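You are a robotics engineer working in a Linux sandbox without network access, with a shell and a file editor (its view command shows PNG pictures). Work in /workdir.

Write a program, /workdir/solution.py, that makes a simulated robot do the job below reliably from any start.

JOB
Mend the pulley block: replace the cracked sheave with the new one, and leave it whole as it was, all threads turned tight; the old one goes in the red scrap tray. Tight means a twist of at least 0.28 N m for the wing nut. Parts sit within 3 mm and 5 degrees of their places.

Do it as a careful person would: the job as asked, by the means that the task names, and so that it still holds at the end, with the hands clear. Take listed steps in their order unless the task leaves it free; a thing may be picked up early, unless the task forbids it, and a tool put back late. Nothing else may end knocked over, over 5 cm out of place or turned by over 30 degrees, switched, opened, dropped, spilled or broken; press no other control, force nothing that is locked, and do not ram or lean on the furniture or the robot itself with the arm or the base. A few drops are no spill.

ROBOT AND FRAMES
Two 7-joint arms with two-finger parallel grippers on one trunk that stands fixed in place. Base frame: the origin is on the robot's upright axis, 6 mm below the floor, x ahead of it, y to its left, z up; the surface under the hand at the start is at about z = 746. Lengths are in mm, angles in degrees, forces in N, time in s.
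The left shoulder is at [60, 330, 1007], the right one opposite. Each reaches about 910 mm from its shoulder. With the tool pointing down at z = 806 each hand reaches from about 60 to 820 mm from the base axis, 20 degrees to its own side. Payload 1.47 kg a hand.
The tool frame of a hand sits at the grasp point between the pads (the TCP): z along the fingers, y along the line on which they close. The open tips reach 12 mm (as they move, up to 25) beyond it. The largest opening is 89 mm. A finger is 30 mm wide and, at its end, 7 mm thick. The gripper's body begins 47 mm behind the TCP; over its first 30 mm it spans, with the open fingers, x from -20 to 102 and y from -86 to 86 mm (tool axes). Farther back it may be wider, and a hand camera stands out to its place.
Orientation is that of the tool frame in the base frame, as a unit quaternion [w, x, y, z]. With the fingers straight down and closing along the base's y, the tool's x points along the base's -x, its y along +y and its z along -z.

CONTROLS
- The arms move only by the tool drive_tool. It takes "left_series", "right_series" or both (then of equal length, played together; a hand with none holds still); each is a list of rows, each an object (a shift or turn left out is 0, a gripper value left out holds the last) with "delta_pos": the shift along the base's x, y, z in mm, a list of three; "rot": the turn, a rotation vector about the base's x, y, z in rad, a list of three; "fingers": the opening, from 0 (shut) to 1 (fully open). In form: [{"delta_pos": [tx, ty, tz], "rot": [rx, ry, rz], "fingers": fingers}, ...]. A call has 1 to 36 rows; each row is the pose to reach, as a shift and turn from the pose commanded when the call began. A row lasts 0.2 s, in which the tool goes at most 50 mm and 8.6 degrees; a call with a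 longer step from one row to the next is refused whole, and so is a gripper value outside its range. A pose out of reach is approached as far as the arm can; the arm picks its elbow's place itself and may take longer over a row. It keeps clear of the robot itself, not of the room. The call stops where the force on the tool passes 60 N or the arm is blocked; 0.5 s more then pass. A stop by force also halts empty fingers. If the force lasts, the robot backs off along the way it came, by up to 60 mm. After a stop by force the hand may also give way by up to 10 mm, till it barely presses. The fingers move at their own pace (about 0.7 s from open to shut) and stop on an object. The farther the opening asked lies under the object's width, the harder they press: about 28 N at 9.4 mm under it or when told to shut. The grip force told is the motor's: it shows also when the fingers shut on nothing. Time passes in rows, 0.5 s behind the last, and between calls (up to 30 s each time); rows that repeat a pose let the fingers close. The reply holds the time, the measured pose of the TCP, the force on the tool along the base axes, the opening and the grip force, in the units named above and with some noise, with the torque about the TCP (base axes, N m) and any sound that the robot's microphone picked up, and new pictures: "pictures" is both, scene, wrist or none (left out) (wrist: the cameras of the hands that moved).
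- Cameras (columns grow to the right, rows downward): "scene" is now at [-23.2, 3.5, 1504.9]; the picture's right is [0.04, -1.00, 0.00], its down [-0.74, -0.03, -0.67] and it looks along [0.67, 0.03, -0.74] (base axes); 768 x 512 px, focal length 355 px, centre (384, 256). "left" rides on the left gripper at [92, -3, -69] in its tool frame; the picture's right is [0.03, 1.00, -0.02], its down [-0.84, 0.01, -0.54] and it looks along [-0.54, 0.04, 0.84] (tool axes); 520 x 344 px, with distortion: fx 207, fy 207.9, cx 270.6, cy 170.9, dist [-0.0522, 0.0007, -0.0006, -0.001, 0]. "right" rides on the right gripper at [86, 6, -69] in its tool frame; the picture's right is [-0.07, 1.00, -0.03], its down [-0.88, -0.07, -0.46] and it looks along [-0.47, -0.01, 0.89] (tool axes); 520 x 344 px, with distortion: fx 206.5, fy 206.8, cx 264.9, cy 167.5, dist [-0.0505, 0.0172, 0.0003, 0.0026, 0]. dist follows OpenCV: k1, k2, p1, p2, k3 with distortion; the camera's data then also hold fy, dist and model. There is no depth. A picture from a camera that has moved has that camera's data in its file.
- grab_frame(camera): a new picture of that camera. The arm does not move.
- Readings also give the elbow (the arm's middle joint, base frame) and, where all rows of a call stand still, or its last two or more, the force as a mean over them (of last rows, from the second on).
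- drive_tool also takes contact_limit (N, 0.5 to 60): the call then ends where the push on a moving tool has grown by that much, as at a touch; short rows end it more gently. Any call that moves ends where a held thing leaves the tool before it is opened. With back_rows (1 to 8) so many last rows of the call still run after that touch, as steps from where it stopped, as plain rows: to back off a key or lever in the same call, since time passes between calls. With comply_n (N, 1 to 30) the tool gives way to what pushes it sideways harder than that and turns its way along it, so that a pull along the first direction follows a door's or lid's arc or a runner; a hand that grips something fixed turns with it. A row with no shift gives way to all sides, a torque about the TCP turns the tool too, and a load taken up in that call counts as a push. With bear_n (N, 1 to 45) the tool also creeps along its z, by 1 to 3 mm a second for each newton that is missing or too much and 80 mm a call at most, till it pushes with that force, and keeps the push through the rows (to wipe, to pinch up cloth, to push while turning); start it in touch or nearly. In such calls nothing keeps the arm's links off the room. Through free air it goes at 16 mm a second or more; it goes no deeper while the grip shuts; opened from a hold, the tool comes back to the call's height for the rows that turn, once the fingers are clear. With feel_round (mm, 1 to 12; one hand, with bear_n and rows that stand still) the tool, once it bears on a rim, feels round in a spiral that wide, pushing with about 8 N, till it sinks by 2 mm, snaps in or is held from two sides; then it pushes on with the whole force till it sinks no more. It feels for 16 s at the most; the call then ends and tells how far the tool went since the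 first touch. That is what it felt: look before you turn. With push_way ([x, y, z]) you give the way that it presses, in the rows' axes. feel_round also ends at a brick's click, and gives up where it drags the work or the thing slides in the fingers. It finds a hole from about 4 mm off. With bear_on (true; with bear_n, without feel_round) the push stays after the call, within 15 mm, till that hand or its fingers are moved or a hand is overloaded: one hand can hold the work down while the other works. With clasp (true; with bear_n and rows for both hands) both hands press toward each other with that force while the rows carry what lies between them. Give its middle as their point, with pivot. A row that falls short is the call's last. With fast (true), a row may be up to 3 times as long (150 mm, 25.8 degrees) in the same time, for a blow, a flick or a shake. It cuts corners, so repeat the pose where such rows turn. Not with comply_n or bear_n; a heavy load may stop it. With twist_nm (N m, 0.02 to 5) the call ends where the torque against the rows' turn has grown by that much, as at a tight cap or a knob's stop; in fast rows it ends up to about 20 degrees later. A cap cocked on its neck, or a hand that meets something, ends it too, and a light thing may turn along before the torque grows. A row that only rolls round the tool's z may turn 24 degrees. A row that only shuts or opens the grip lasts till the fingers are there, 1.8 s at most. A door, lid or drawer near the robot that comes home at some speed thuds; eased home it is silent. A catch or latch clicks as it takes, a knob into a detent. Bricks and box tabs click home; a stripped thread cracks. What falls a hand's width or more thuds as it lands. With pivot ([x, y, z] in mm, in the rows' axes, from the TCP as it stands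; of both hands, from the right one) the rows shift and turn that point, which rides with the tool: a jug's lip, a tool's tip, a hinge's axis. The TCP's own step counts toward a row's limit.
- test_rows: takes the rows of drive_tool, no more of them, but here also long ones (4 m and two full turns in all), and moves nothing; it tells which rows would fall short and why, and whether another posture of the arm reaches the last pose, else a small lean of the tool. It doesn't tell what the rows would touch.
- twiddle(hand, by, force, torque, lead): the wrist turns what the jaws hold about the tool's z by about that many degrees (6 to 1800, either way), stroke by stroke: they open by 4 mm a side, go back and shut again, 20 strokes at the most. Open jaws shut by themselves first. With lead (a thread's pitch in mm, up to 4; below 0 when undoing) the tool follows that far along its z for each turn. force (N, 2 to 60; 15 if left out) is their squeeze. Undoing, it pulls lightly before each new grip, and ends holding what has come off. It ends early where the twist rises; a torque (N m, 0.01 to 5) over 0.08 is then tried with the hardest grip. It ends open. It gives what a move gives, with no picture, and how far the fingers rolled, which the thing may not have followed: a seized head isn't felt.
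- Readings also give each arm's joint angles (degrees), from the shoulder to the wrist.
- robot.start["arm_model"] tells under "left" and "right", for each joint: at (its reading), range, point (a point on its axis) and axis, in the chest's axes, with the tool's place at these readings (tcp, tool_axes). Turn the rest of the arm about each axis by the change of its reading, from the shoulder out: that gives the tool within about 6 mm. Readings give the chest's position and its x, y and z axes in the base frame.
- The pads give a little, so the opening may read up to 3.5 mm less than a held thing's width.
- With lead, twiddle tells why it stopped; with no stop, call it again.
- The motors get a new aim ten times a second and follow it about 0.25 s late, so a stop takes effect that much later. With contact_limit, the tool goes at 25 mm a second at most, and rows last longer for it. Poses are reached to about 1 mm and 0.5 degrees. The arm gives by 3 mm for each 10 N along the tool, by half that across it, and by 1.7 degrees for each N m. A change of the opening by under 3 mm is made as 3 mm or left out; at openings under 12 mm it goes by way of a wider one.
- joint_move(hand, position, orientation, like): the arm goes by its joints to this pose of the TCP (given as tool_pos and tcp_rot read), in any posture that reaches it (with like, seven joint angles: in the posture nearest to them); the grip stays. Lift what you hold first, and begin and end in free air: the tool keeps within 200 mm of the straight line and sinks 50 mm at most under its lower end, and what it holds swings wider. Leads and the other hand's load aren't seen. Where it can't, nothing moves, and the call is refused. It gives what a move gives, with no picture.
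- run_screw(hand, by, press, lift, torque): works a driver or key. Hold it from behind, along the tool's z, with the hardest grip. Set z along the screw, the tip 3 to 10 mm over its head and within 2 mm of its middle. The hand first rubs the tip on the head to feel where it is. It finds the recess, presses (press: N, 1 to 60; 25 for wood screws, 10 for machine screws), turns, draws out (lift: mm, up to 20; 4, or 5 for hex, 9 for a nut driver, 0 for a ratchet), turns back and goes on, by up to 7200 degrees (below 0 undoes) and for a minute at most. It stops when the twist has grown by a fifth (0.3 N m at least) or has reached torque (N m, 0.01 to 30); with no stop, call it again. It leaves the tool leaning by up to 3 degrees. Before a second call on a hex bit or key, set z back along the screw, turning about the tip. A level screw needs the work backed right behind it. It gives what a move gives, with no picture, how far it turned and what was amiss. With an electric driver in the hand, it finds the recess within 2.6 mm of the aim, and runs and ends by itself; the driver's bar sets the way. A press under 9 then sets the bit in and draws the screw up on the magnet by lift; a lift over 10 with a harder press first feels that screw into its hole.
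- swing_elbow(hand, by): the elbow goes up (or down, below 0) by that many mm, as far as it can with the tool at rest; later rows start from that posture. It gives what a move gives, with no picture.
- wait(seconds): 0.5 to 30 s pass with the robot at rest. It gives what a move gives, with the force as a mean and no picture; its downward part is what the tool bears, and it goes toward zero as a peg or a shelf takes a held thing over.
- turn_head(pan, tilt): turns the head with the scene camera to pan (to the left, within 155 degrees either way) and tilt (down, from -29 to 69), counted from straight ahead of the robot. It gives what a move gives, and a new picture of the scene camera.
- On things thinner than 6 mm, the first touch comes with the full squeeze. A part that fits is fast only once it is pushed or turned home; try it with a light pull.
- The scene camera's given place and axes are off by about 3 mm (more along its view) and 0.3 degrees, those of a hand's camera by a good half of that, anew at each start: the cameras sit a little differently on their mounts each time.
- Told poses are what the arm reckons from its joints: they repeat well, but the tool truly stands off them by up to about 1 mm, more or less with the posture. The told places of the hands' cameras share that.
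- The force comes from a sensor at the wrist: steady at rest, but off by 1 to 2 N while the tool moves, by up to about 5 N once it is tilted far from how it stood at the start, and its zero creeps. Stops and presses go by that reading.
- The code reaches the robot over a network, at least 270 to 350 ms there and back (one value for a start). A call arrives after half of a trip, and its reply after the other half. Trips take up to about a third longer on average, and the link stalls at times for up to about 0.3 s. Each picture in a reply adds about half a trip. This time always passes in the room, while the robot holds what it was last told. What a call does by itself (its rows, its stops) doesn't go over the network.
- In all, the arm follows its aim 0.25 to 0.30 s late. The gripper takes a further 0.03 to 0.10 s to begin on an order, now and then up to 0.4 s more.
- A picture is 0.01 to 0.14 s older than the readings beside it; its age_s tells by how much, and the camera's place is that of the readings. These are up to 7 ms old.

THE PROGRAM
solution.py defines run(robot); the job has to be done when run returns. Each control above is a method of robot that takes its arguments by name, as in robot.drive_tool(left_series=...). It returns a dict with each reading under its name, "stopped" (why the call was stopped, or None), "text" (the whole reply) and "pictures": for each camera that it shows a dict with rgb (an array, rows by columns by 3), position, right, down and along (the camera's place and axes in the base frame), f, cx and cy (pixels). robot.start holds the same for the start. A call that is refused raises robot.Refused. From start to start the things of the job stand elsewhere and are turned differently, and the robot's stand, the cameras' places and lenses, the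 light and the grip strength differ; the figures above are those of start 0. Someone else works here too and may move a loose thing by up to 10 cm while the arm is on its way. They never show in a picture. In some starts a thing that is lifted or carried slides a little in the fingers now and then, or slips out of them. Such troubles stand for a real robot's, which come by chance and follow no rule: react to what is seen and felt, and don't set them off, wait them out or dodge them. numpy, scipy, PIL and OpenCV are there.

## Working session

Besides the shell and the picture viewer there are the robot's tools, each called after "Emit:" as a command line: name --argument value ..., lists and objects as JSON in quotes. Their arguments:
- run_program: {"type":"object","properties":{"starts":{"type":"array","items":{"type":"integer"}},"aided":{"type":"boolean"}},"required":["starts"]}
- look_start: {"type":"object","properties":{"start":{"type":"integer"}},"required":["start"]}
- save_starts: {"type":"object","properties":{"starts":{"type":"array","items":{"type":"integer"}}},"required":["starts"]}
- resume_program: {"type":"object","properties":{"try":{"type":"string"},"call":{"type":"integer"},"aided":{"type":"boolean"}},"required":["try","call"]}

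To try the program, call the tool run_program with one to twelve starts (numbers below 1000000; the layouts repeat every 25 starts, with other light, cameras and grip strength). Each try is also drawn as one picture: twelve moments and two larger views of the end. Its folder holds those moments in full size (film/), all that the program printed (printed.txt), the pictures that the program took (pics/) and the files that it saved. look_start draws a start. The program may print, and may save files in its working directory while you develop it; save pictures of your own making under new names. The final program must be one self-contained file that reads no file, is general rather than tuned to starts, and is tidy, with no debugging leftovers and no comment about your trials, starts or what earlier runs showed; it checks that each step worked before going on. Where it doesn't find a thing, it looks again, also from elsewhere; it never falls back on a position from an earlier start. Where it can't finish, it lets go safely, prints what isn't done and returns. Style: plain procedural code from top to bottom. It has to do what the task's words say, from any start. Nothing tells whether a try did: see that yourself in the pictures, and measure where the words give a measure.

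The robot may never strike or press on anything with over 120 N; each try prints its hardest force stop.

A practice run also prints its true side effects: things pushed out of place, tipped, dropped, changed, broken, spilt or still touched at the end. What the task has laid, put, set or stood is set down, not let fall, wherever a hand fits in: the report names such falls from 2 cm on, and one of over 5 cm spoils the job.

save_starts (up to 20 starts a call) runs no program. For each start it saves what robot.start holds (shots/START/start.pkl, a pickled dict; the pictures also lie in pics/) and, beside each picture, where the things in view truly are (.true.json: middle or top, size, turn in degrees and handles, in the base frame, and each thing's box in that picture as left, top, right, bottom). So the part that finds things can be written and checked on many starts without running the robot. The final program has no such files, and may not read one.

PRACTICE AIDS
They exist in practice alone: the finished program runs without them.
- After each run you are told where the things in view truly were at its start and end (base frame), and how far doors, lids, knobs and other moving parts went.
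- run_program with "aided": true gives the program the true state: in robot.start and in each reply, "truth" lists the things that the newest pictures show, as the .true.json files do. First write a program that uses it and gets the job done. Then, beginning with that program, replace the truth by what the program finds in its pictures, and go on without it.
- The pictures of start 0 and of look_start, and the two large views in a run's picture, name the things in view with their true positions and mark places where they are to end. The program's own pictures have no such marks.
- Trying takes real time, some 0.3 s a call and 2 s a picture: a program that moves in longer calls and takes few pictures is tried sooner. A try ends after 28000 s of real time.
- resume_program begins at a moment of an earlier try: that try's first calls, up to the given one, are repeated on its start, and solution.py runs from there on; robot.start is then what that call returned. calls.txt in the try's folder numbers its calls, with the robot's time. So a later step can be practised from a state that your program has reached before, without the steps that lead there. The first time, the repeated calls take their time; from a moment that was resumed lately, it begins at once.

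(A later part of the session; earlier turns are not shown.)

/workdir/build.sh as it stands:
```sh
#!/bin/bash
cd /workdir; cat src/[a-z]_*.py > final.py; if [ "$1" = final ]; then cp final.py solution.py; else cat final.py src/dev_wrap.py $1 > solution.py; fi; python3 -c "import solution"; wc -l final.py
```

```bash
cd /workdir && sed -n 1030,1545p final.py
```

```text
    return reaching(hand, pose, ABOVE_STUDS - parts[name]['seat'][2])


def is_square(way, grasp):
    """Whether a grasp, given in the part's frame, holds it just as it must be held over its seat."""
    crooked = abs(nearest_yaw(grasp[3], 0)) if way['period'] else 0
    return (not way['toppled'] and lean_of(grasp) < 1.5 and crooked < 3
            and np.linalg.norm(grasp[:3] - grasp_height(way) * UP) < 2.5)


def can_pass(way, grasp):
    """Whether a grasp on a toppled part leaves its upper side free for the other hand."""
    return bool(way['toppled']) and max(abs(nearest_yaw(grasp[3], 0, way['period'])), lean_of(grasp)) < 8


def grasp_options(hand, part):
    """Poses of the point between the finger tips for taking a part, each with a cost for being awkward."""
    at, way = part['pose'], part['rest']
    middle = middle_yaw(hand, at)
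    for spin in range(0, 360, 90 if way['period'] else 10):
        for along in (0, -32, 32) if 'cheek' in part['kind'] else (0,):
            for follow in (0, 0.5, 1) if lean_of(at) > 4 else (0,):
                for tip in (0, -12, 12, -25, 25, -40, 40):
                    frame = make_pose(placed([along, 0, way['tips'] + 5], at), at[3] + spin, follow * at[4:])
                    pose = pose_of(placed(-5 * UP, frame), axes_of(frame) @ turn(y=tip), middle)
                    across = axes_of(at).T @ axes_of(pose)[:, 1]
                    skew = math.hypot(across[0] * bool(way['period']), across[2])
                    if abs(pose[3] - middle) < 125 and lean_of(pose) < 50:
                        cost = 150 * skew + 2 * abs(tip) + abs(along) + abs(pose[3] - 90 * SIDE[hand]) / 4
                        yield shifted(pose, [-0.3 * tip, 0, 0]), cost


def plan_grasp(hand, name):
    """The best hand pose for taking a part, and the opening with which to go there."""
    part = parts[name]
    at, way = part['pose'], part['rest']
    if part['where'] == 'block':
        height = at[2] - seat_pose(name, hand)[2]
        return raised(seat_grasp(hand, name), height * (height > 2.5)), way['width'] + 18
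    maps, outline, plans = widened_maps(name), placed(points_on(way['shape']), at), []
    usual_yaw = seat_yaw(hand, room['block']) - room['block'][3]
    for tips, cost in grasp_options(hand, part):
        points = within(outline, tips)
        width = 2 * np.abs(points[(np.abs(points[:, 0]) < 16) & (points[:, 2] > 0), 1]).max(initial=0)
        if width > 70:
            continue
        nominal = shifted(tips, finger_reach(width) * UP)
        leaned = reaching(hand, nominal, 60)
        for slack, sink in ((22, 0), (10, 0), (10, 6)) if part['where'] != 'table' else ((22, 0), (12, 0)):
            gap = round(width + slack)
            fingers = gripper_points(gap) - (finger_reach(width) - finger_reach(gap)) * UP
            pose = raised(leaned, max(-sink, 0.3 - headroom(maps[0], fingers, leaned)))
            points = within(outline, pose) + finger_reach(width) * UP
            points = points[np.abs(points[:, 0]) < 15]
            bite = min(points[side * points[:, 1] > 0.4 * width, 2].max(initial=-9) for side in ENDS)
            grasp = pose_of(within(pose[:3], at), axes_of(at).T @ axes_of(pose))
            tried = sum(np.abs(pose - other).max() < 15 for other in part['failed'])
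            end_for_end = 'cheek' in name and abs(nearest_yaw(grasp[3] - usual_yaw, 0, 360)) > 90
            risk = crowding(maps, fingers, pose) + 15 * max(0, 6 - bite) ** 2 + 150 * tried - 3 * slack
            gain = 120 * is_square(way, grasp) + 220 * can_pass(way, grasp) - 100 * end_for_end
            plans.append((cost + 3 * lean_of(leaned - nominal) + risk - gain, pose, gap))
    if not plans:
        raise Setback('there is no way to take it')
    return min(plans, key=lambda plan: plan[0])[1:]


def locate(robot, name, wanted):
    """Bring a hand over a part, the wanted one if it reaches, and see exactly how the part lies."""
    part = parts[name]
    for _ in range(4):
        fallen = part['where'] in ('lost', 'askew') or (part['where'] == 'tray' and part['failed'])
        if fallen:
            hunt(robot, name)
        before = dict(part)
        if part['where'] == 'block':
            hand = block_hand(name)
        else:
            in_reach = spare_reach(wanted, make_pose(part['pose'][:3] + 100 * UP)) > 5
            hand = wanted if in_reach else nearer_hand(part['pose'])
        go_home(robot, OTHER[hand])
        if part['where'] in ('askew', 'tray'):
            return hand
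        rise = max(room['block'][2] + ABOVE_STUDS - part['pose'][2], 35) if part['where'] == 'block' else 50
        grasp = plan_grasp(hand, name)[0]
        travel(robot, hand, make_pose([*part['pose'][:2], grasp[2] + rise], grasp[3]), OPEN)
        if not spot(look(robot, hand), name, part['pose'], 130):
            part.update(before, where='askew' if fallen and before['where'] == 'table' else 'lost')
        if part['where'] == 'askew' or (part['where'] == before['where'] and part['rest'] is before['rest']
                                        and np.linalg.norm(part['pose'][:2] - before['pose'][:2]) < 12):
            return hand
    raise Setback('it could not be seen clearly')


def lift(robot, hand, rise):
    """Raise the held part; if something else comes up with it, put both back."""
    start, tare = aims[hand], held[hand]['tare']
    if weigh(robot, hand, 8) - tare > 2.6 or weigh(robot, hand, max(rise - 8, 4)) - tare > 2.6:
        lower(robot, hand, start[2], limit=10)
        release(hand, 'lost')
        raise Setback('it is caught on something')


def pick_up(robot, hand, name):
    """Take a part that has just been seen, and lift it clear."""
    part = parts[name]
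    grasp, gap = plan_grasp(hand, name)
    rise = room['block'][2] + ABOVE_STUDS - part['pose'][2] if part['where'] == 'block' else ABOVE_PARTS
    part['failed'].append(grasp)
    travel(robot, hand, shifted(grasp, max(rise, 50) * UP), gap)
    tare = -readings[hand + '_force'][2]
    if move(robot, hand, grasp, step=5, contact_limit=6):
        if aims[hand][2] > grasp[2] + 3.5:
            raise Setback('the fingers met something on the way down')
        move(robot, hand, raised(aims[hand], 1))
    set_gap(robot, hand, 0)
    if not 2.5 < readings[hand + '_finger_gap'] < gap - 4:
        raise Setback('the fingers did not close on it')
    hold(hand, name, tare)
    lift(robot, hand, rise)
    part['failed'].clear()


def hand_over(robot, giver):
    """Stand a toppled part up: hold it out to the other hand, which takes it from its upper side."""
    taker, load = OTHER[giver], held[giver]
    part = parts[load['name']]
    way, (foot, axes) = RESTS[part['kind']][0], part['rest']['toppled']
    foot, axes = within(foot, load['grasp']), axes_of(load['grasp']).T @ axes
    x, y, z = axes[:, 2]
    place, heading = np.array([480, 0, room['block'][2] + 220]), 105 * SIDE[taker]
    yaw = heading - (math.degrees(math.atan2(y, x)) if z > -0.75 else 180)
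    lean = -turn(z=heading)[:2, 1] * math.degrees(math.acos(max(z, -1))) / 2
    giving = make_pose(place, nearest_yaw(yaw, middle_yaw(giver, place), 360), lean)
    at = pose_of(placed(foot, giving), axes_of(giving) @ axes)
    gap, middle = way['width'] + 20, middle_yaw(taker, place)
    in_the_way, options = KDTree(placed(gripper_points(load['width']), giving)), []
    for spin in range(0, 360, 180 if 'cheek' in part['kind'] else 10):
        for along in (0, -42, 42) if 'cheek' in part['kind'] else (0,):
            pose = pose_of(placed([along, 0, grasp_height(way)], at), axes_of(at) @ turn(z=spin), middle)
            clearance = in_the_way.query(placed(gripper_points(gap), pose))[0].min()
            parallel = abs(axes_of(pose)[:, 1] @ axes_of(giving)[:, 1])
            options.append((abs(pose[3] - middle) + abs(along) + 1000 * parallel - 25 * min(clearance, 10), pose))
    taking = min(options, key=lambda option: option[0])[1]
    travel(robot, giver, giving)
    travel(robot, taker, shifted(taking, 60 * UP), gap)
    if not move(robot, taker, taking, step=5, contact_limit=6):
        set_gap(robot, taker, 0)
    if gaps[taker] == 0 and 2.5 < readings[taker + '_finger_gap'] < gap - 4:
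        del held[giver]
        part.update(rest=way, pose=at)
        hold(taker, load['name'], 0)
        held[taker]['width'] = way['width']
    empty = taker if giver in held else giver
    set_gap(robot, empty, min(OPEN, readings[empty + '_finger_gap'] + 16))
    move(robot, empty, shifted(aims[empty], 80 * UP), step=15)
    go_home(robot, empty)
    if empty == taker:
        raise Setback('the other hand did not get hold of it')


def level_pose(hand, point, yaw):
    """Hand pose with this yaw that rests the held part level on a point."""
    load = held[hand]
    axes = axes_of(load['grasp'])
    pose = pose_of(np.zeros(3), turn(z=yaw - pose_of(point, axes)[3]) @ axes, yaw)
    points = placed(load['points'], pose)
    lowest = placed(hand_points(hand, 0), pose)[:, 2].min()
    pose[:3] = point - np.append((points.min(0) + points.max(0))[:2] / 2, lowest)
    return pose


def free_spot(hand, wanted):
    """Hand pose for setting the held part down on bare table, near the block and where the wanted hand reaches it.
    A hand that has to lean does so sideways, where the wrist moves most freely."""
    load, table = held[hand], room['block'][2]
    upright = not parts[load['name']]['rest']['toppled']
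    heights = height_map()
    taken = ((heights > table + 1) | (room['bare'] == 0)).astype(np.uint8)
    clearance = cv2.distanceTransform(1 - taken, cv2.DIST_L2, 5) * MAP_CELL
    heights, points = cv2.dilate(heights, disc(22)), hand_points(hand, OPEN)
    heights[heights < table + 1] = 0
    sideways, forward = np.abs(level_pose(hand, UP, 0)[4:])
    options = []
    for point in level_grid([520, 0, table], 26, 20).reshape(-1, 3):
        if point[0] < 380 or read_map(clearance, point) < 45 or spare_reach(wanted, make_pose(point + 100 * UP)) < 20:
            continue
        middle = middle_yaw(hand, point)
        if max(sideways, forward) < 20:
            yaw = np.clip(aims[hand][3] if upright else middle + load['grasp'][3], middle - 110, middle + 110)
        else:
            yaw = middle + SIDE[hand] * (22 if sideways > max(forward, 25) else -80)
        pose = level_pose(hand, point, yaw)
        if not 15 < spare_reach(hand, raised(pose, 60)) < 320 or headroom(heights, points, pose) < 0:
            continue
        outline = placed(load['points'], pose)[:, :2]
        route = np.linspace(0, room['block'][:2] - point[:2], 16)
        length, covered = np.linalg.norm(route[-1]), read_map(taken, outline + route[:, None]).max(1).mean()
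        margin = read_map(clearance, outline).min()
        options.append((length * (1 + 2 * covered) + 15 * max(0, 60 - margin), pose))
    if not options:
        raise Setback('there is no free place on the table')
    return min(options, key=lambda option: option[0])[1]


def set_down(robot, hand, pose, where):
    """Lower the held part from above this pose until it rests, and let it go."""
    if not lower(robot, hand, pose[2] - 14, limit=5):
        raise Setback('it met no surface')
    if aims[hand][2] > pose[2] + 10 + 10 * held[hand].get('misses', 0):
        held[hand]['misses'] = held[hand].get('misses', 0) + 1
        paint(room['bare'], [map_cells(placed(held[hand]['points'], pose))], 0)
        raise Setback('it came down on something else')
    gap = held[hand]['width'] + 12
    release(hand, where)
    set_gap(robot, hand, gap)
    move(robot, hand, reaching(hand, shifted(aims[hand], 45 * UP)), step=15)


def park(robot, hand, wanted):
    pose = free_spot(hand, wanted)
    travel(robot, hand, raised(pose, ABOVE_PARTS))
    set_down(robot, hand, pose, 'table')


def tray_pose(hand):
    """Hand pose that rests the held sheave in the middle of the tray, with room to open the fingers."""
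    floor, maps, options = parts['tray']['pose'][:3] + 3.5 * UP, widened_maps(), []
    for yaw in middle_yaw(hand, floor) + np.arange(-120, 121, 10):
        pose = reaching(hand, level_pose(hand, floor, yaw), 60)
        pose = raised(pose, floor[2] + 0.5 - placed(hand_points(hand, 0), pose)[:, 2].min())
        cost = abs(yaw - aims[hand][3]) / 20 + 100 * abs(axes_of(pose)[2, 1])
        options.append((cost + crowding(maps, hand_points(hand, held[hand]['width'] + 12), pose), pose))
    return min(options, key=lambda option: option[0])[1]


def lay_in_tray(robot, hand):
    """See where the tray stands now, and set the held sheave down in it."""
    tray = parts['tray']
    for _ in range(4):
        before = tray['pose']
        travel(robot, hand, raised(tray_pose(hand), 70))
        if not (spot(look(robot, hand), 'tray', before, 150) or spot(look(robot, 'scene'), 'tray', before, 150)):
            tray['where'] = 'lost'
            break
        if np.linalg.norm(tray['pose'][:2] - before[:2]) < 20:
            pose = tray_pose(hand)
            travel(robot, hand, raised(pose, 40))
            set_down(robot, hand, pose, 'tray')
            return
    raise Setback('the tray is not where it was')


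def check_tray(robot, hand, name):
    """Make sure that the sheave which the hand has just let go lies inside the tray."""
    move(robot, hand, reaching(hand, raised(aims[hand], 25)), OPEN)
    view = look(robot, hand)
    laid_at = parts[name]['pose']
    guesses = [(make_pose([x, y, room['block'][2] + 3.5]), 1) for x, y in circle(6, *laid_at[:2], 6) + [laid_at[:2]]]
    if view['dark']:
        pose, match = search_cracks(view, guesses[-1][0], 15)
    else:
        pose, match = best_fit(view, SHEAVE, guesses, [4, 4, 1, 0, 0, 0])
    spot(view, 'tray', parts['tray']['pose'], 150)
    parts[name].update(where='tray' if match > 0.4 and in_tray(pose) else 'lost', pose=pose)


def slide_on(robot, hand, name):
    """Lower the held sheave or cheek over the axle into its seat."""
    pose = seat_grasp(hand, name)
    top = raised(pose, ABOVE_STUDS - parts[name]['seat'][2])
    travel(robot, hand, top)
    lower(robot, hand, pose[2] - 4)
    if aims[hand][2] > pose[2] + 5:
        feel_round(robot, hand, 10, 5)
        lower(robot, hand, pose[2] - 4, limit=8)
    if aims[hand][2] > pose[2] + 6:
        move(robot, hand, raised(aims[hand], top[2] + 5 - aims[hand][2]), step=8)
        raise Setback('it did not go down over the axle')
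    gap = held[hand]['width'] + 14
    release(hand, 'block')
    set_gap(robot, hand, gap)
    move(robot, hand, top, step=20)


# ---------------------------------------------------------------- wing nuts

def nut_pose(hand, name, height, yaw):
    """Hand pose for turning a nut that stands this high above the top cheek."""
    pose = raised(seat_grasp(hand, name), height)
    pose[3] = yaw
    return pose


def straddle_nut(robot, hand, name, first_yaw):
    """Put the open fingers round the wings of a nut on its stud, at a yaw within half a turn after first_yaw."""
    height = float(np.clip(parts[name]['pose'][2] - seat_pose(name, hand)[2], 0, 8))
    pose = nut_pose(hand, name, height, first_yaw + (parts[name]['pose'][3] - first_yaw) % 180)
    travel(robot, hand, raised(pose, 25), NUT_FREE)
    move(robot, hand, raised(pose, 12))
    if lower(robot, hand, pose[2]):
        raise Setback('the fingers met something on the way down')
    return height


def regrip(robot, hand, pose, gap):
    """Let go of the wings, roll back to this pose, and close on them again."""
    start = aims[hand]
    play(robot, hand, [(start, gaps[hand]), (start, NUT_FREE)] + line(start, pose, NUT_FREE) + [(pose, gap)])


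def on_thread(robot, hand, tare):
    """Pull lightly on the gripped nut; if the thread holds it, go back and tell so."""
    start = aims[hand]
    if weigh(robot, hand, 4) - tare > 2.2 or weigh(robot, hand, 4) - tare > 2:
        move(robot, hand, start, step=4)
        return True
    return False


def unscrew(robot, hand, name):
    """Undo a nut by half turns, and lift it off its stud."""
    middle = middle_yaw(hand, seat_pose(name))
    height = straddle_nut(robot, hand, name, middle - 110)
    tare = weigh(robot, hand)
    set_gap(robot, hand, NUT_SLOT)
    for _ in range(22):
        height = min(height + PITCH * (middle + 90 - aims[hand][3]) / 360, 9)
        move(robot, hand, nut_pose(hand, name, height, middle + 90))
        if gaps[hand] == 0:
            if readings[hand + '_finger_gap'] < 2:
                raise Setback('the fingers did not close on it')
            if not on_thread(robot, hand, tare):
                parts[name]['pose'] = make_pose(seat_pose(name, hand)[:3] + (height + 8) * UP, aims[hand][3])
                hold(hand, name, tare)
                return
        regrip(robot, hand, nut_pose(hand, name, height, middle - 90), 0 if height > 7.3 else NUT_SLOT)
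    raise Setback('it did not come off its stud')


def start_nut(robot, hand, name):
    """Set the held nut on its stud and turn it until the thread holds it."""
    middle = middle_yaw(hand, seat_pose(name))
    pose = nut_pose(hand, name, 7.5, middle + 90)
    pose[:2] += (seat_pose(name, hand)[:3] - placed(held[hand]['foot'], pose))[:2]
    travel(robot, hand, raised(pose, 14))
    tare = weigh(robot, hand)
    for _ in range(3):
        move(robot, hand, raised(pose, 11))
        lower(robot, hand, pose[2] - 3, limit=5, step=1)
        if aims[hand][2] > pose[2] + 3:
            feel_round(robot, hand, 6, 3)
        move(robot, hand, nut_pose(hand, name, 6, aims[hand][3]))
        move(robot, hand, nut_pose(hand, name, 5.5, middle - 90))
        if on_thread(robot, hand, tare):
            release(hand, 'block')
            return
        move(robot, hand, raised(aims[hand], 5))
    raise Setback('its thread did not take')


def tighten(robot, hand, name, height):
    """Run the nut down by half turns with loose fingers; then grip it firmly, which gives a true reading of the twist,
    and ease it up to the full one."""
    middle = middle_yaw(hand, seat_pose(name))
    for _ in range(20):
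        yaw = aims[hand][3] + 180 * (aims[hand][3] < middle - 70)
        regrip(robot, hand, nut_pose(hand, name, height, yaw), NUT_FREE)
        tare = readings[hand + '_torque'][2]
        set_gap(robot, hand, NUT_SLOT)
        height = max(height - PITCH * (yaw - middle + 90) / 360, 0)
        for _ in range(30):
            twist, yaw = readings[hand + '_torque'][2] - tare, aims[hand][3]
            if twist >= TIGHT and gaps[hand] == 0:
                set_gap(robot, hand, NUT_FREE)
                parts[name]['twist'] = twist
                return
            if twist > 0.12 and yaw > middle - 120:
                step = np.clip((TIGHT + 0.03 - twist) / 0.025, 2, 8) if gaps[hand] == 0 else 1
                play(robot, hand, [(nut_pose(hand, name, height, yaw - step), 0)] * 3)
            elif yaw > middle - 88:
                end = nut_pose(hand, name, height, middle - 90)
                play(robot, hand, line(aims[hand], end, NUT_SLOT, roll=7), twist_nm=0.15)
            else:
                break
    raise Setback('it did not come tight')


# ---------------------------------------------------------------- the job

def free_hands(robot):
    """Draw the hands up, unwind a cramped arm, and set down what is held."""
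    clear = room['block'][2] + 180 if 'block' in room else 0
    for hand in SIDE:
        if hand in held and headroom(widened_maps()[1], held[hand]['points'], aims[hand]) < 4:
            lift(robot, hand, room['block'][2] + ABOVE_STUDS - placed(held[hand]['foot'], aims[hand])[2])
        if hand not in held and aims[hand][2] < clear - 10:
            set_gap(robot, hand, min(OPEN, max(NUT_FREE, readings[hand + '_finger_gap'] + 12)))
        for _ in range(6):
            if (hand not in held or cramped(hand)) and aims[hand][2] < clear - 10:
                with contextlib.suppress(Setback):
                    move(robot, hand, reaching(hand, raised(aims[hand], clear - aims[hand][2])), step=15)
        if cramped(hand):
            unwind(robot, hand)
        if hand in held:
            park(robot, hand, hand)


def withdraw(robot):
    free_hands(robot)
    for hand in SIDE:
        go_home(robot, hand)
    return True


def persist(robot, what, step, *arguments, tries=14):
    """Repeat a step until it reports that its goal is reached, freeing the hands after each setback."""
    tangled = False
    for _ in range(tries):
        try:
            if tangled:
                free_hands(robot)
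            tangled = False
            if step(robot, *arguments):
                return
        except (Setback, robot.Refused) as trouble:
            print(f'{what}: {trouble}')
            tangled = True
    raise Setback(f'gave up on: {what}')


def advance(robot, name, goal):
    """Look at a part and take it one step toward the table, the tray or the block. Tells whether it is there."""
    part = parts[name]
    for hand in SIDE:
        if wound_up(hand, 100):
            go_home(robot, hand)
    if goal == 'tray' and parts['tray']['where'] == 'lost':
        hunt(robot, 'tray')
    wanted = nearer_hand(parts['tray']['pose']) if goal == 'tray' else block_hand(name)
    hand = locate(robot, name, wanted)
    on_stud = part['kind'] == 'nut' and part['where'] == 'block'
    height = part['pose'][2] - seat_pose(name, hand)[2]
    if part['where'] == goal and (goal != 'block' or height < 2.5 and ('twist' in part or not on_stud)):
        return True
    part.pop('twist', None)
    if on_stud and goal == 'block' and height < 5 and not part.pop('jammed', False):
        part['jammed'] = True
        tighten(robot, hand, name, straddle_nut(robot, hand, name, middle_yaw(hand, part['pose']) - 70))
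        return False
    (unscrew if on_stud else pick_up)(robot, hand, name)
    load, way = held[hand], part['rest']
    well_held = abs(load['width'] - way['width']) < 3.5
    if well_held and can_pass(way, load['grasp']):
        hand_over(robot, hand)
        park(robot, OTHER[hand], wanted)
    elif hand == wanted and goal == 'tray' and not way['toppled'] and lean_of(load['grasp']) < 15:
        lay_in_tray(robot, hand)
        check_tray(robot, hand, name)
    elif hand != wanted or goal != 'block' or not (well_held and is_square(way, load['grasp'])):
        park(robot, hand, wanted)
    elif part['kind'] == 'nut':
        start_nut(robot, hand, name)
        tighten(robot, hand, name, 7)
    else:
        slide_on(robot, hand, name)
    return False


def bring(robot, name, goal):
    persist(robot, f'{name} to the {goal}', advance, name, goal)


def inspect(robot):
    """Tell from the uncovered upper sheave which of the two is the cracked one."""
    view = look(robot, locate(robot, 'upper sheave', block_hand('upper sheave')))
    parts['upper sheave' if looks_cracked(view, parts['upper sheave']['pose']) else 'lower sheave']['cracked'] = True
    return True


def mend(robot):
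    """Take parts off down to the cracked sheave, scrap it, and build the block up again with the new one."""
    persist(robot, 'finding the things', survey, tries=3)
    taken_off = []
    for name in SEATS:
        if name == 'upper sheave':
            persist(robot, 'looking at the upper sheave', inspect, tries=3)
        if parts[name]['cracked']:
            bring(robot, name, 'tray')
            parts['new sheave']['seat'], parts[name]['seat'] = parts[name]['seat'], None
            break
        bring(robot, name, 'table')
        taken_off.append(name)
    for name in ['new sheave'] + taken_off[::-1]:
        bring(robot, name, 'block')


def run(robot):
    for record in (readings, held, mounts, table_colours, blocks, room, parts):
        record.clear()
    readings.update(robot.start)
    for hand in SIDE:
        aims[hand], gaps[hand] = measured_pose(hand), OPEN
    try:
        mend(robot)
        twists = ' and '.join(f"{part['twist']:.2f}" for part in parts.values() if 'twist' in part)
        print(f'The block is mended, its nuts are tight at {twists} N m, and the cracked sheave is in the scrap tray.')
    except Setback as trouble:
        places = ', '.join(f"{name}: {part['where']}" for name, part in parts.items() if name != 'tray')
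        print(f'The block is not mended; {trouble}. {places}')
    try:
        persist(robot, 'drawing the hands clear', withdraw, tries=5)
    except Setback as trouble:
        print(f'The hands are not clear; {trouble}.')
```

```bash
cd /workdir && cat src/dev_wrap.py; cat lg.sh
```

```text
# ---- development wrapper
import builtins, pickle, traceback, time, sys
_N = {'pic': 0, 'call': 0, 'truth': None}
def _log(*a):
    with open('log.txt', 'a') as f: builtins.print(*a, file=f)
def print(*a):
    builtins.print(f"[{_N['call']}]", *a); _log('PRINT', *a)
def _f(v, k=1): return ' '.join(f'{x:.{k}f}' for x in v)
class _Robot:
    def __init__(s, r): s.r = r; s.start = r.start; s.Refused = r.Refused
    def __getattr__(s, n):
        def call(**k):
            r = getattr(s.r, n)(**k); _N['call'] += 1
            who = '<'.join(f.name for f in traceback.extract_stack()[-2:-6:-1] if f.name not in ('play', 'persist', 'bring', 'mend', 'advance'))
            if n == 'drive_tool':
                h = 'left' if 'left_series' in k else 'right'; readings.update(r)
                ex = [l[:150] for l in r['text'].split('\n') if not l.startswith(('left', 'right', 'chest', 'head', 'time')) or 'reach' in l]
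                ex = [e.split('; the commanded')[0].replace('the force on the tool changed by as much as was asked', 'TOUCH') for e in ex]
                _log(f"{_N['call']} {h[0]} {who} n{len(k[h + '_series'])} [{_f(measured_pose(h))}] g{r[h + '_finger_gap']}/{r[h + '_gripper_force']:.0f} F[{_f(r[h + '_force'])}] Tz{r[h + '_torque'][2]:.2f}", *ex, *([f"J[{_f(r[h + '_joint angles'][:7 if 'hand_over' in who else 3], 0)}]"] if 'travel' in who or 'home' in who else []))
            if n == 'joint_move': _log(_N['call'], 'JOINT', k['hand'], r[k['hand'] + '_joint angles'], r['stopped'], r['time'])
            if r.get('pictures'): _N['truth'] = r.get('truth')
            return r
        return call
_expose = expose
def expose(robot, cam):
    if table_colours and _N['pic'] > 55: raise Setback('dev cap')
    _N['pic'] += 1; pic = _expose(robot, cam)
    st = {n: dict(p, rest=[w is p['rest'] for w in RESTS[p['kind']]].index(True)) for n, p in parts.items()}
    pickle.dump({'pic': dict(pic, rgb=pic['rgb'].astype(np.float16)) if pic.get('dark') else pic, 'cam': cam, 'S': {k: v for k, v in readings.items() if k not in ('pictures', 'truth')}, 'truth': _N['truth'],
                 'state': dict(parts=st, held=held, mounts=mounts, blocks=blocks, aims=aims, gaps=gaps, room={'block': room.get('block')})}, open(f"p{_N['call']:03d}.pkl", 'wb'))
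    _log(f"{_N['call']} PIC {cam} {traceback.extract_stack()[-3].name}", _f(table_colours.get(cam, []), 2))
    return pic
_spot = spot
def spot(view, name, near, radius):
    t = time.process_time(); ok = _spot(view, name, near, radius); p = parts[name]
    T = [x for x in _N['truth'] or [] if 'centre' in x and x['name'].split()[-1] == name.split()[-1]]
    x = min(T, key=lambda x: np.linalg.norm(np.array([*x['centre'][:2], x['foot_top_z'][0]]) - p['pose'][:3])) if T else None
    _log('   SPOT', name, ok, p['where'], [w is p['rest'] for w in RESTS[p['kind']]].index(True), f"[{_f(p['pose'])}]", f'{time.process_time() - t:.1f}s', x and (x['name'], x['centre'][:2], x['foot_top_z'][0], x['yaw'], x['tilt']))
    return ok
_sob = spot_on_block
def spot_on_block(views, name):
    r = _sob(views, name); _log('   SEAT', name, _f(r[0] - seat_pose(name, views[0]['camera'])), round(r[1], 2)); return r
_sf = spot_fallen
def spot_fallen(views, name, near, radius):
    t = time.process_time(); ok = _sf(views, name, near, radius); p = parts[name]
    T = [x for x in _N['truth'] or [] if 'centre' in x and x['name'].split()[-1] == name.split()[-1]]
    x = min(T, key=lambda x: np.linalg.norm(np.array([*x['centre'][:2], x['foot_top_z'][0]]) - p['pose'][:3])) if T else None
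    _log('   FALLEN', name, ok, p['where'], [w is p['rest'] for w in RESTS[p['kind']]].index(True), f"[{_f(p['pose'])}]", f'{time.process_time() - t:.1f}s', x and (x['name'], x['centre'], x['yaw'], x['tilt']))
    return ok
_sc = search_cracks
def search_cracks(view, near, radius):
    r = _sc(view, near, radius); _log('   CRACKS', radius, _f(r[0]), round(r[1], 2)); return r
_mb = measure_block
def measure_block(robot, hand):
    _log('   ROUGH', _f(room['block'])); _mb(robot, hand); _log('   BLOCK', hand, _f(blocks[hand], 2), '|', _f(mounts[hand], 2))
_mt = map_table
def map_table(view):
    _mt(view); pickle.dump(room, open('room.pkl', 'wb'))
_tone = tone
def tone(view, points):
    t = _tone(view, points); _log('   TONE', round(t, 2)); return t
_bf = best_fit
def best_fit(view, shape, guesses, spread):
    r = _bf(view, shape, guesses, spread); _log('   BEST', traceback.extract_stack()[-2].name, round(r[1], 2)); return r
_bring = bring
def bring(robot, name, goal):
    _log('== BRING', name, goal); _bring(robot, name, goal)
_run = run
def run(robot):
    _run(_Robot(robot))
#!/bin/bash
# lg.sh run from to
awk -v a=$2 -v b=$3 '{ if ($1 ~ /^[0-9]+$/) n=$1; if (n>=a && n<=b) print }' /workdir/runs/$1/log.txt | cut -c1-${4:-190}
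```

```bash
cd /workdir && ./build.sh && du -sh runs && nproc && free -g
```

```text
1542 final.py
4.9G	runs
2
               total        used        free      shared  buff/cache   available
Mem:               3           0           3           0           0           3
Swap:              0           0           0
```

Emit:
run_program --starts '[219,3012,3079,3087]' --aided true

```text
start 219: the program ran to its end; ended at 1837 s after 2034 calls; force stops 0; side effects: none; picture: runs/033_start219/film.png
truly, at the start (base frame, mm): new sheave middle [664.0, -341.0, 744.0], turned 146.0 degrees; middle cheek middle [649.0, -1.0, 794.0], turned -90.0 degrees; sheave middle [649.0, -1.0, 798.0], turned -90.0 degrees; top cheek middle [649.0, -1.0, 815.0], turned -90.0 degrees; wing nut middle [648.0, 56.0, 834.0], turned -90.0 degrees; wing nut middle [649.0, -58.0, 834.0], turned -90.0 degrees; cracked sheave middle [649.0, -1.0, 770.0], turned -90.0 degrees; red scrap tray inside top [688.0, 341.0, 740.0], turned -88.0 degrees; hook cheek middle [649.0, 37.0, 791.0], turned -90.0 degrees; red scrap tray middle [688.0, 341.0, 751.0], turned -88.0 degrees
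truly, at the end (base frame, mm): new sheave middle [649.0, -2.0, 770.0], turned 147.0 degrees; middle cheek middle [648.0, -1.0, 794.0], turned -91.0 degrees; sheave middle [649.0, -1.0, 798.0], turned -90.0 degrees; top cheek middle [649.0, -2.0, 815.0], turned -90.0 degrees; wing nut middle [649.0, 55.0, 834.0], turned -174.0 degrees; wing nut middle [648.0, -59.0, 834.0], turned -80.0 degrees; cracked sheave middle [688.0, 341.0, 748.0], turned -1.0 degrees; red scrap tray inside top [688.0, 341.0, 740.0], turned -88.0 degrees; red scrap tray middle [688.0, 341.0, 751.0], turned -88.0 degrees
[2031] The block is mended, its nuts are tight at 0.59 and 0.70 N m, and the cracked sheave is in the scrap tray.

start 3012: the program ran to its end; ended at 2237 s after 2613 calls; force stops 0; side effects: none; picture: runs/033_start3012/film.png
truly, at the start (base frame, mm): new sheave middle [641.0, -318.0, 757.0], turned 176.0 degrees; middle cheek middle [681.0, 26.0, 807.0], turned -86.0 degrees; sheave middle [681.0, 26.0, 811.0], turned -86.0 degrees; top cheek middle [681.0, 26.0, 828.0], turned -86.0 degrees; wing nut middle [677.0, 83.0, 847.0], turned -86.0 degrees; wing nut middle [685.0, -31.0, 847.0], turned -86.0 degrees; cracked sheave middle [681.0, 26.0, 783.0], turned -86.0 degrees; red scrap tray inside top [858.0, 265.0, 753.0], turned -105.0 degrees; hook cheek middle [678.0, 65.0, 804.0], turned -86.0 degrees
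truly, at the end (base frame, mm): new sheave middle [681.0, 26.0, 783.0], turned -177.0 degrees; middle cheek middle [680.0, 25.0, 807.0], turned -87.0 degrees; sheave middle [682.0, 26.0, 811.0], turned -85.0 degrees; top cheek middle [682.0, 26.0, 828.0], turned -87.0 degrees; wing nut middle [678.0, 82.0, 847.0], turned -171.0 degrees; wing nut middle [684.0, -31.0, 847.0], turned 106.0 degrees; cracked sheave middle [862.0, 267.0, 761.0], turned 175.0 degrees; red scrap tray inside top [858.0, 265.0, 753.0], turned -105.0 degrees
[966] lower sheave to the tray: it slipped out of the fingers
[1775] middle cheek to the block: it slipped out of the fingers
[2610] The block is mended, its nuts are tight at 0.60 and 0.53 N m, and the cracked sheave is in the scrap tray.

start 3079: the program ran to its end; ended at 2606 s after 3519 calls; force stops 0; side effects: none; picture: runs/033_start3079/film.png
truly, at the start (base frame, mm): new sheave middle [546.0, -435.0, 751.0], turned -75.0 degrees; middle cheek middle [634.0, -52.0, 801.0], turned -90.0 degrees; sheave middle [634.0, -52.0, 805.0], turned -90.0 degrees; top cheek middle [634.0, -52.0, 822.0], turned -90.0 degrees; wing nut middle [634.0, 5.0, 841.0], turned -90.0 degrees; wing nut middle [634.0, -109.0, 841.0], turned -90.0 degrees; cracked sheave middle [634.0, -52.0, 777.0], turned -90.0 degrees; red scrap tray inside top [736.0, 248.0, 747.0], turned -134.0 degrees; hook cheek middle [634.0, -14.0, 798.0], turned -90.0 degrees
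truly, at the end (base frame, mm): new sheave middle [634.0, -52.0, 777.0], turned -76.0 degrees; middle cheek middle [634.0, -53.0, 801.0], turned -91.0 degrees; sheave middle [634.0, -52.0, 805.0], turned -60.0 degrees; top cheek middle [634.0, -53.0, 822.0], turned -91.0 degrees; wing nut middle [635.0, 4.0, 841.0], turned -174.0 degrees; wing nut middle [633.0, -109.0, 841.0], turned 103.0 degrees; cracked sheave middle [735.0, 246.0, 755.0], turned -49.0 degrees; red scrap tray inside top [736.0, 248.0, 747.0], turned -134.0 degrees; red scrap tray middle [736.0, 248.0, 758.0], turned -134.0 degrees
[1465] upper sheave to the table: it slipped out of the fingers
[3516] The block is mended, its nuts are tight at 0.50 and 0.54 N m, and the cracked sheave is in the scrap tray.

start 3087: the program ran to its end; ended at 2864 s after 4441 calls; force stops 0; side effects: none; picture: runs/033_start3087/film.png
truly, at the start (base frame, mm): new sheave middle [641.0, -318.0, 757.0], turned 176.0 degrees; middle cheek middle [681.0, 26.0, 807.0], turned -86.0 degrees; sheave middle [681.0, 26.0, 811.0], turned -86.0 degrees; top cheek middle [681.0, 26.0, 828.0], turned -86.0 degrees; wing nut middle [677.0, 83.0, 847.0], turned -86.0 degrees; wing nut middle [685.0, -31.0, 847.0], turned -86.0 degrees; cracked sheave middle [681.0, 26.0, 783.0], turned -86.0 degrees; red scrap tray inside top [858.0, 265.0, 753.0], turned -105.0 degrees
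truly, at the end (base frame, mm): new sheave middle [681.0, 26.0, 783.0], turned -176.0 degrees; middle cheek middle [681.0, 26.0, 807.0], turned -87.0 degrees; sheave middle [681.0, 26.0, 811.0], turned -84.0 degrees; top cheek middle [681.0, 26.0, 828.0], turned -87.0 degrees; wing nut middle [678.0, 83.0, 847.0], turned -168.0 degrees; wing nut middle [684.0, -31.0, 847.0], turned -76.0 degrees; cracked sheave middle [860.0, 264.0, 761.0], turned -18.0 degrees; red scrap tray inside top [858.0, 265.0, 753.0], turned -105.0 degrees
[3073] new sheave to the block: the fingers did not close on it
[4438] The block is mended, its nuts are tight at 0.54 and 0.55 N m, and the cracked sheave is in the scrap tray.
```

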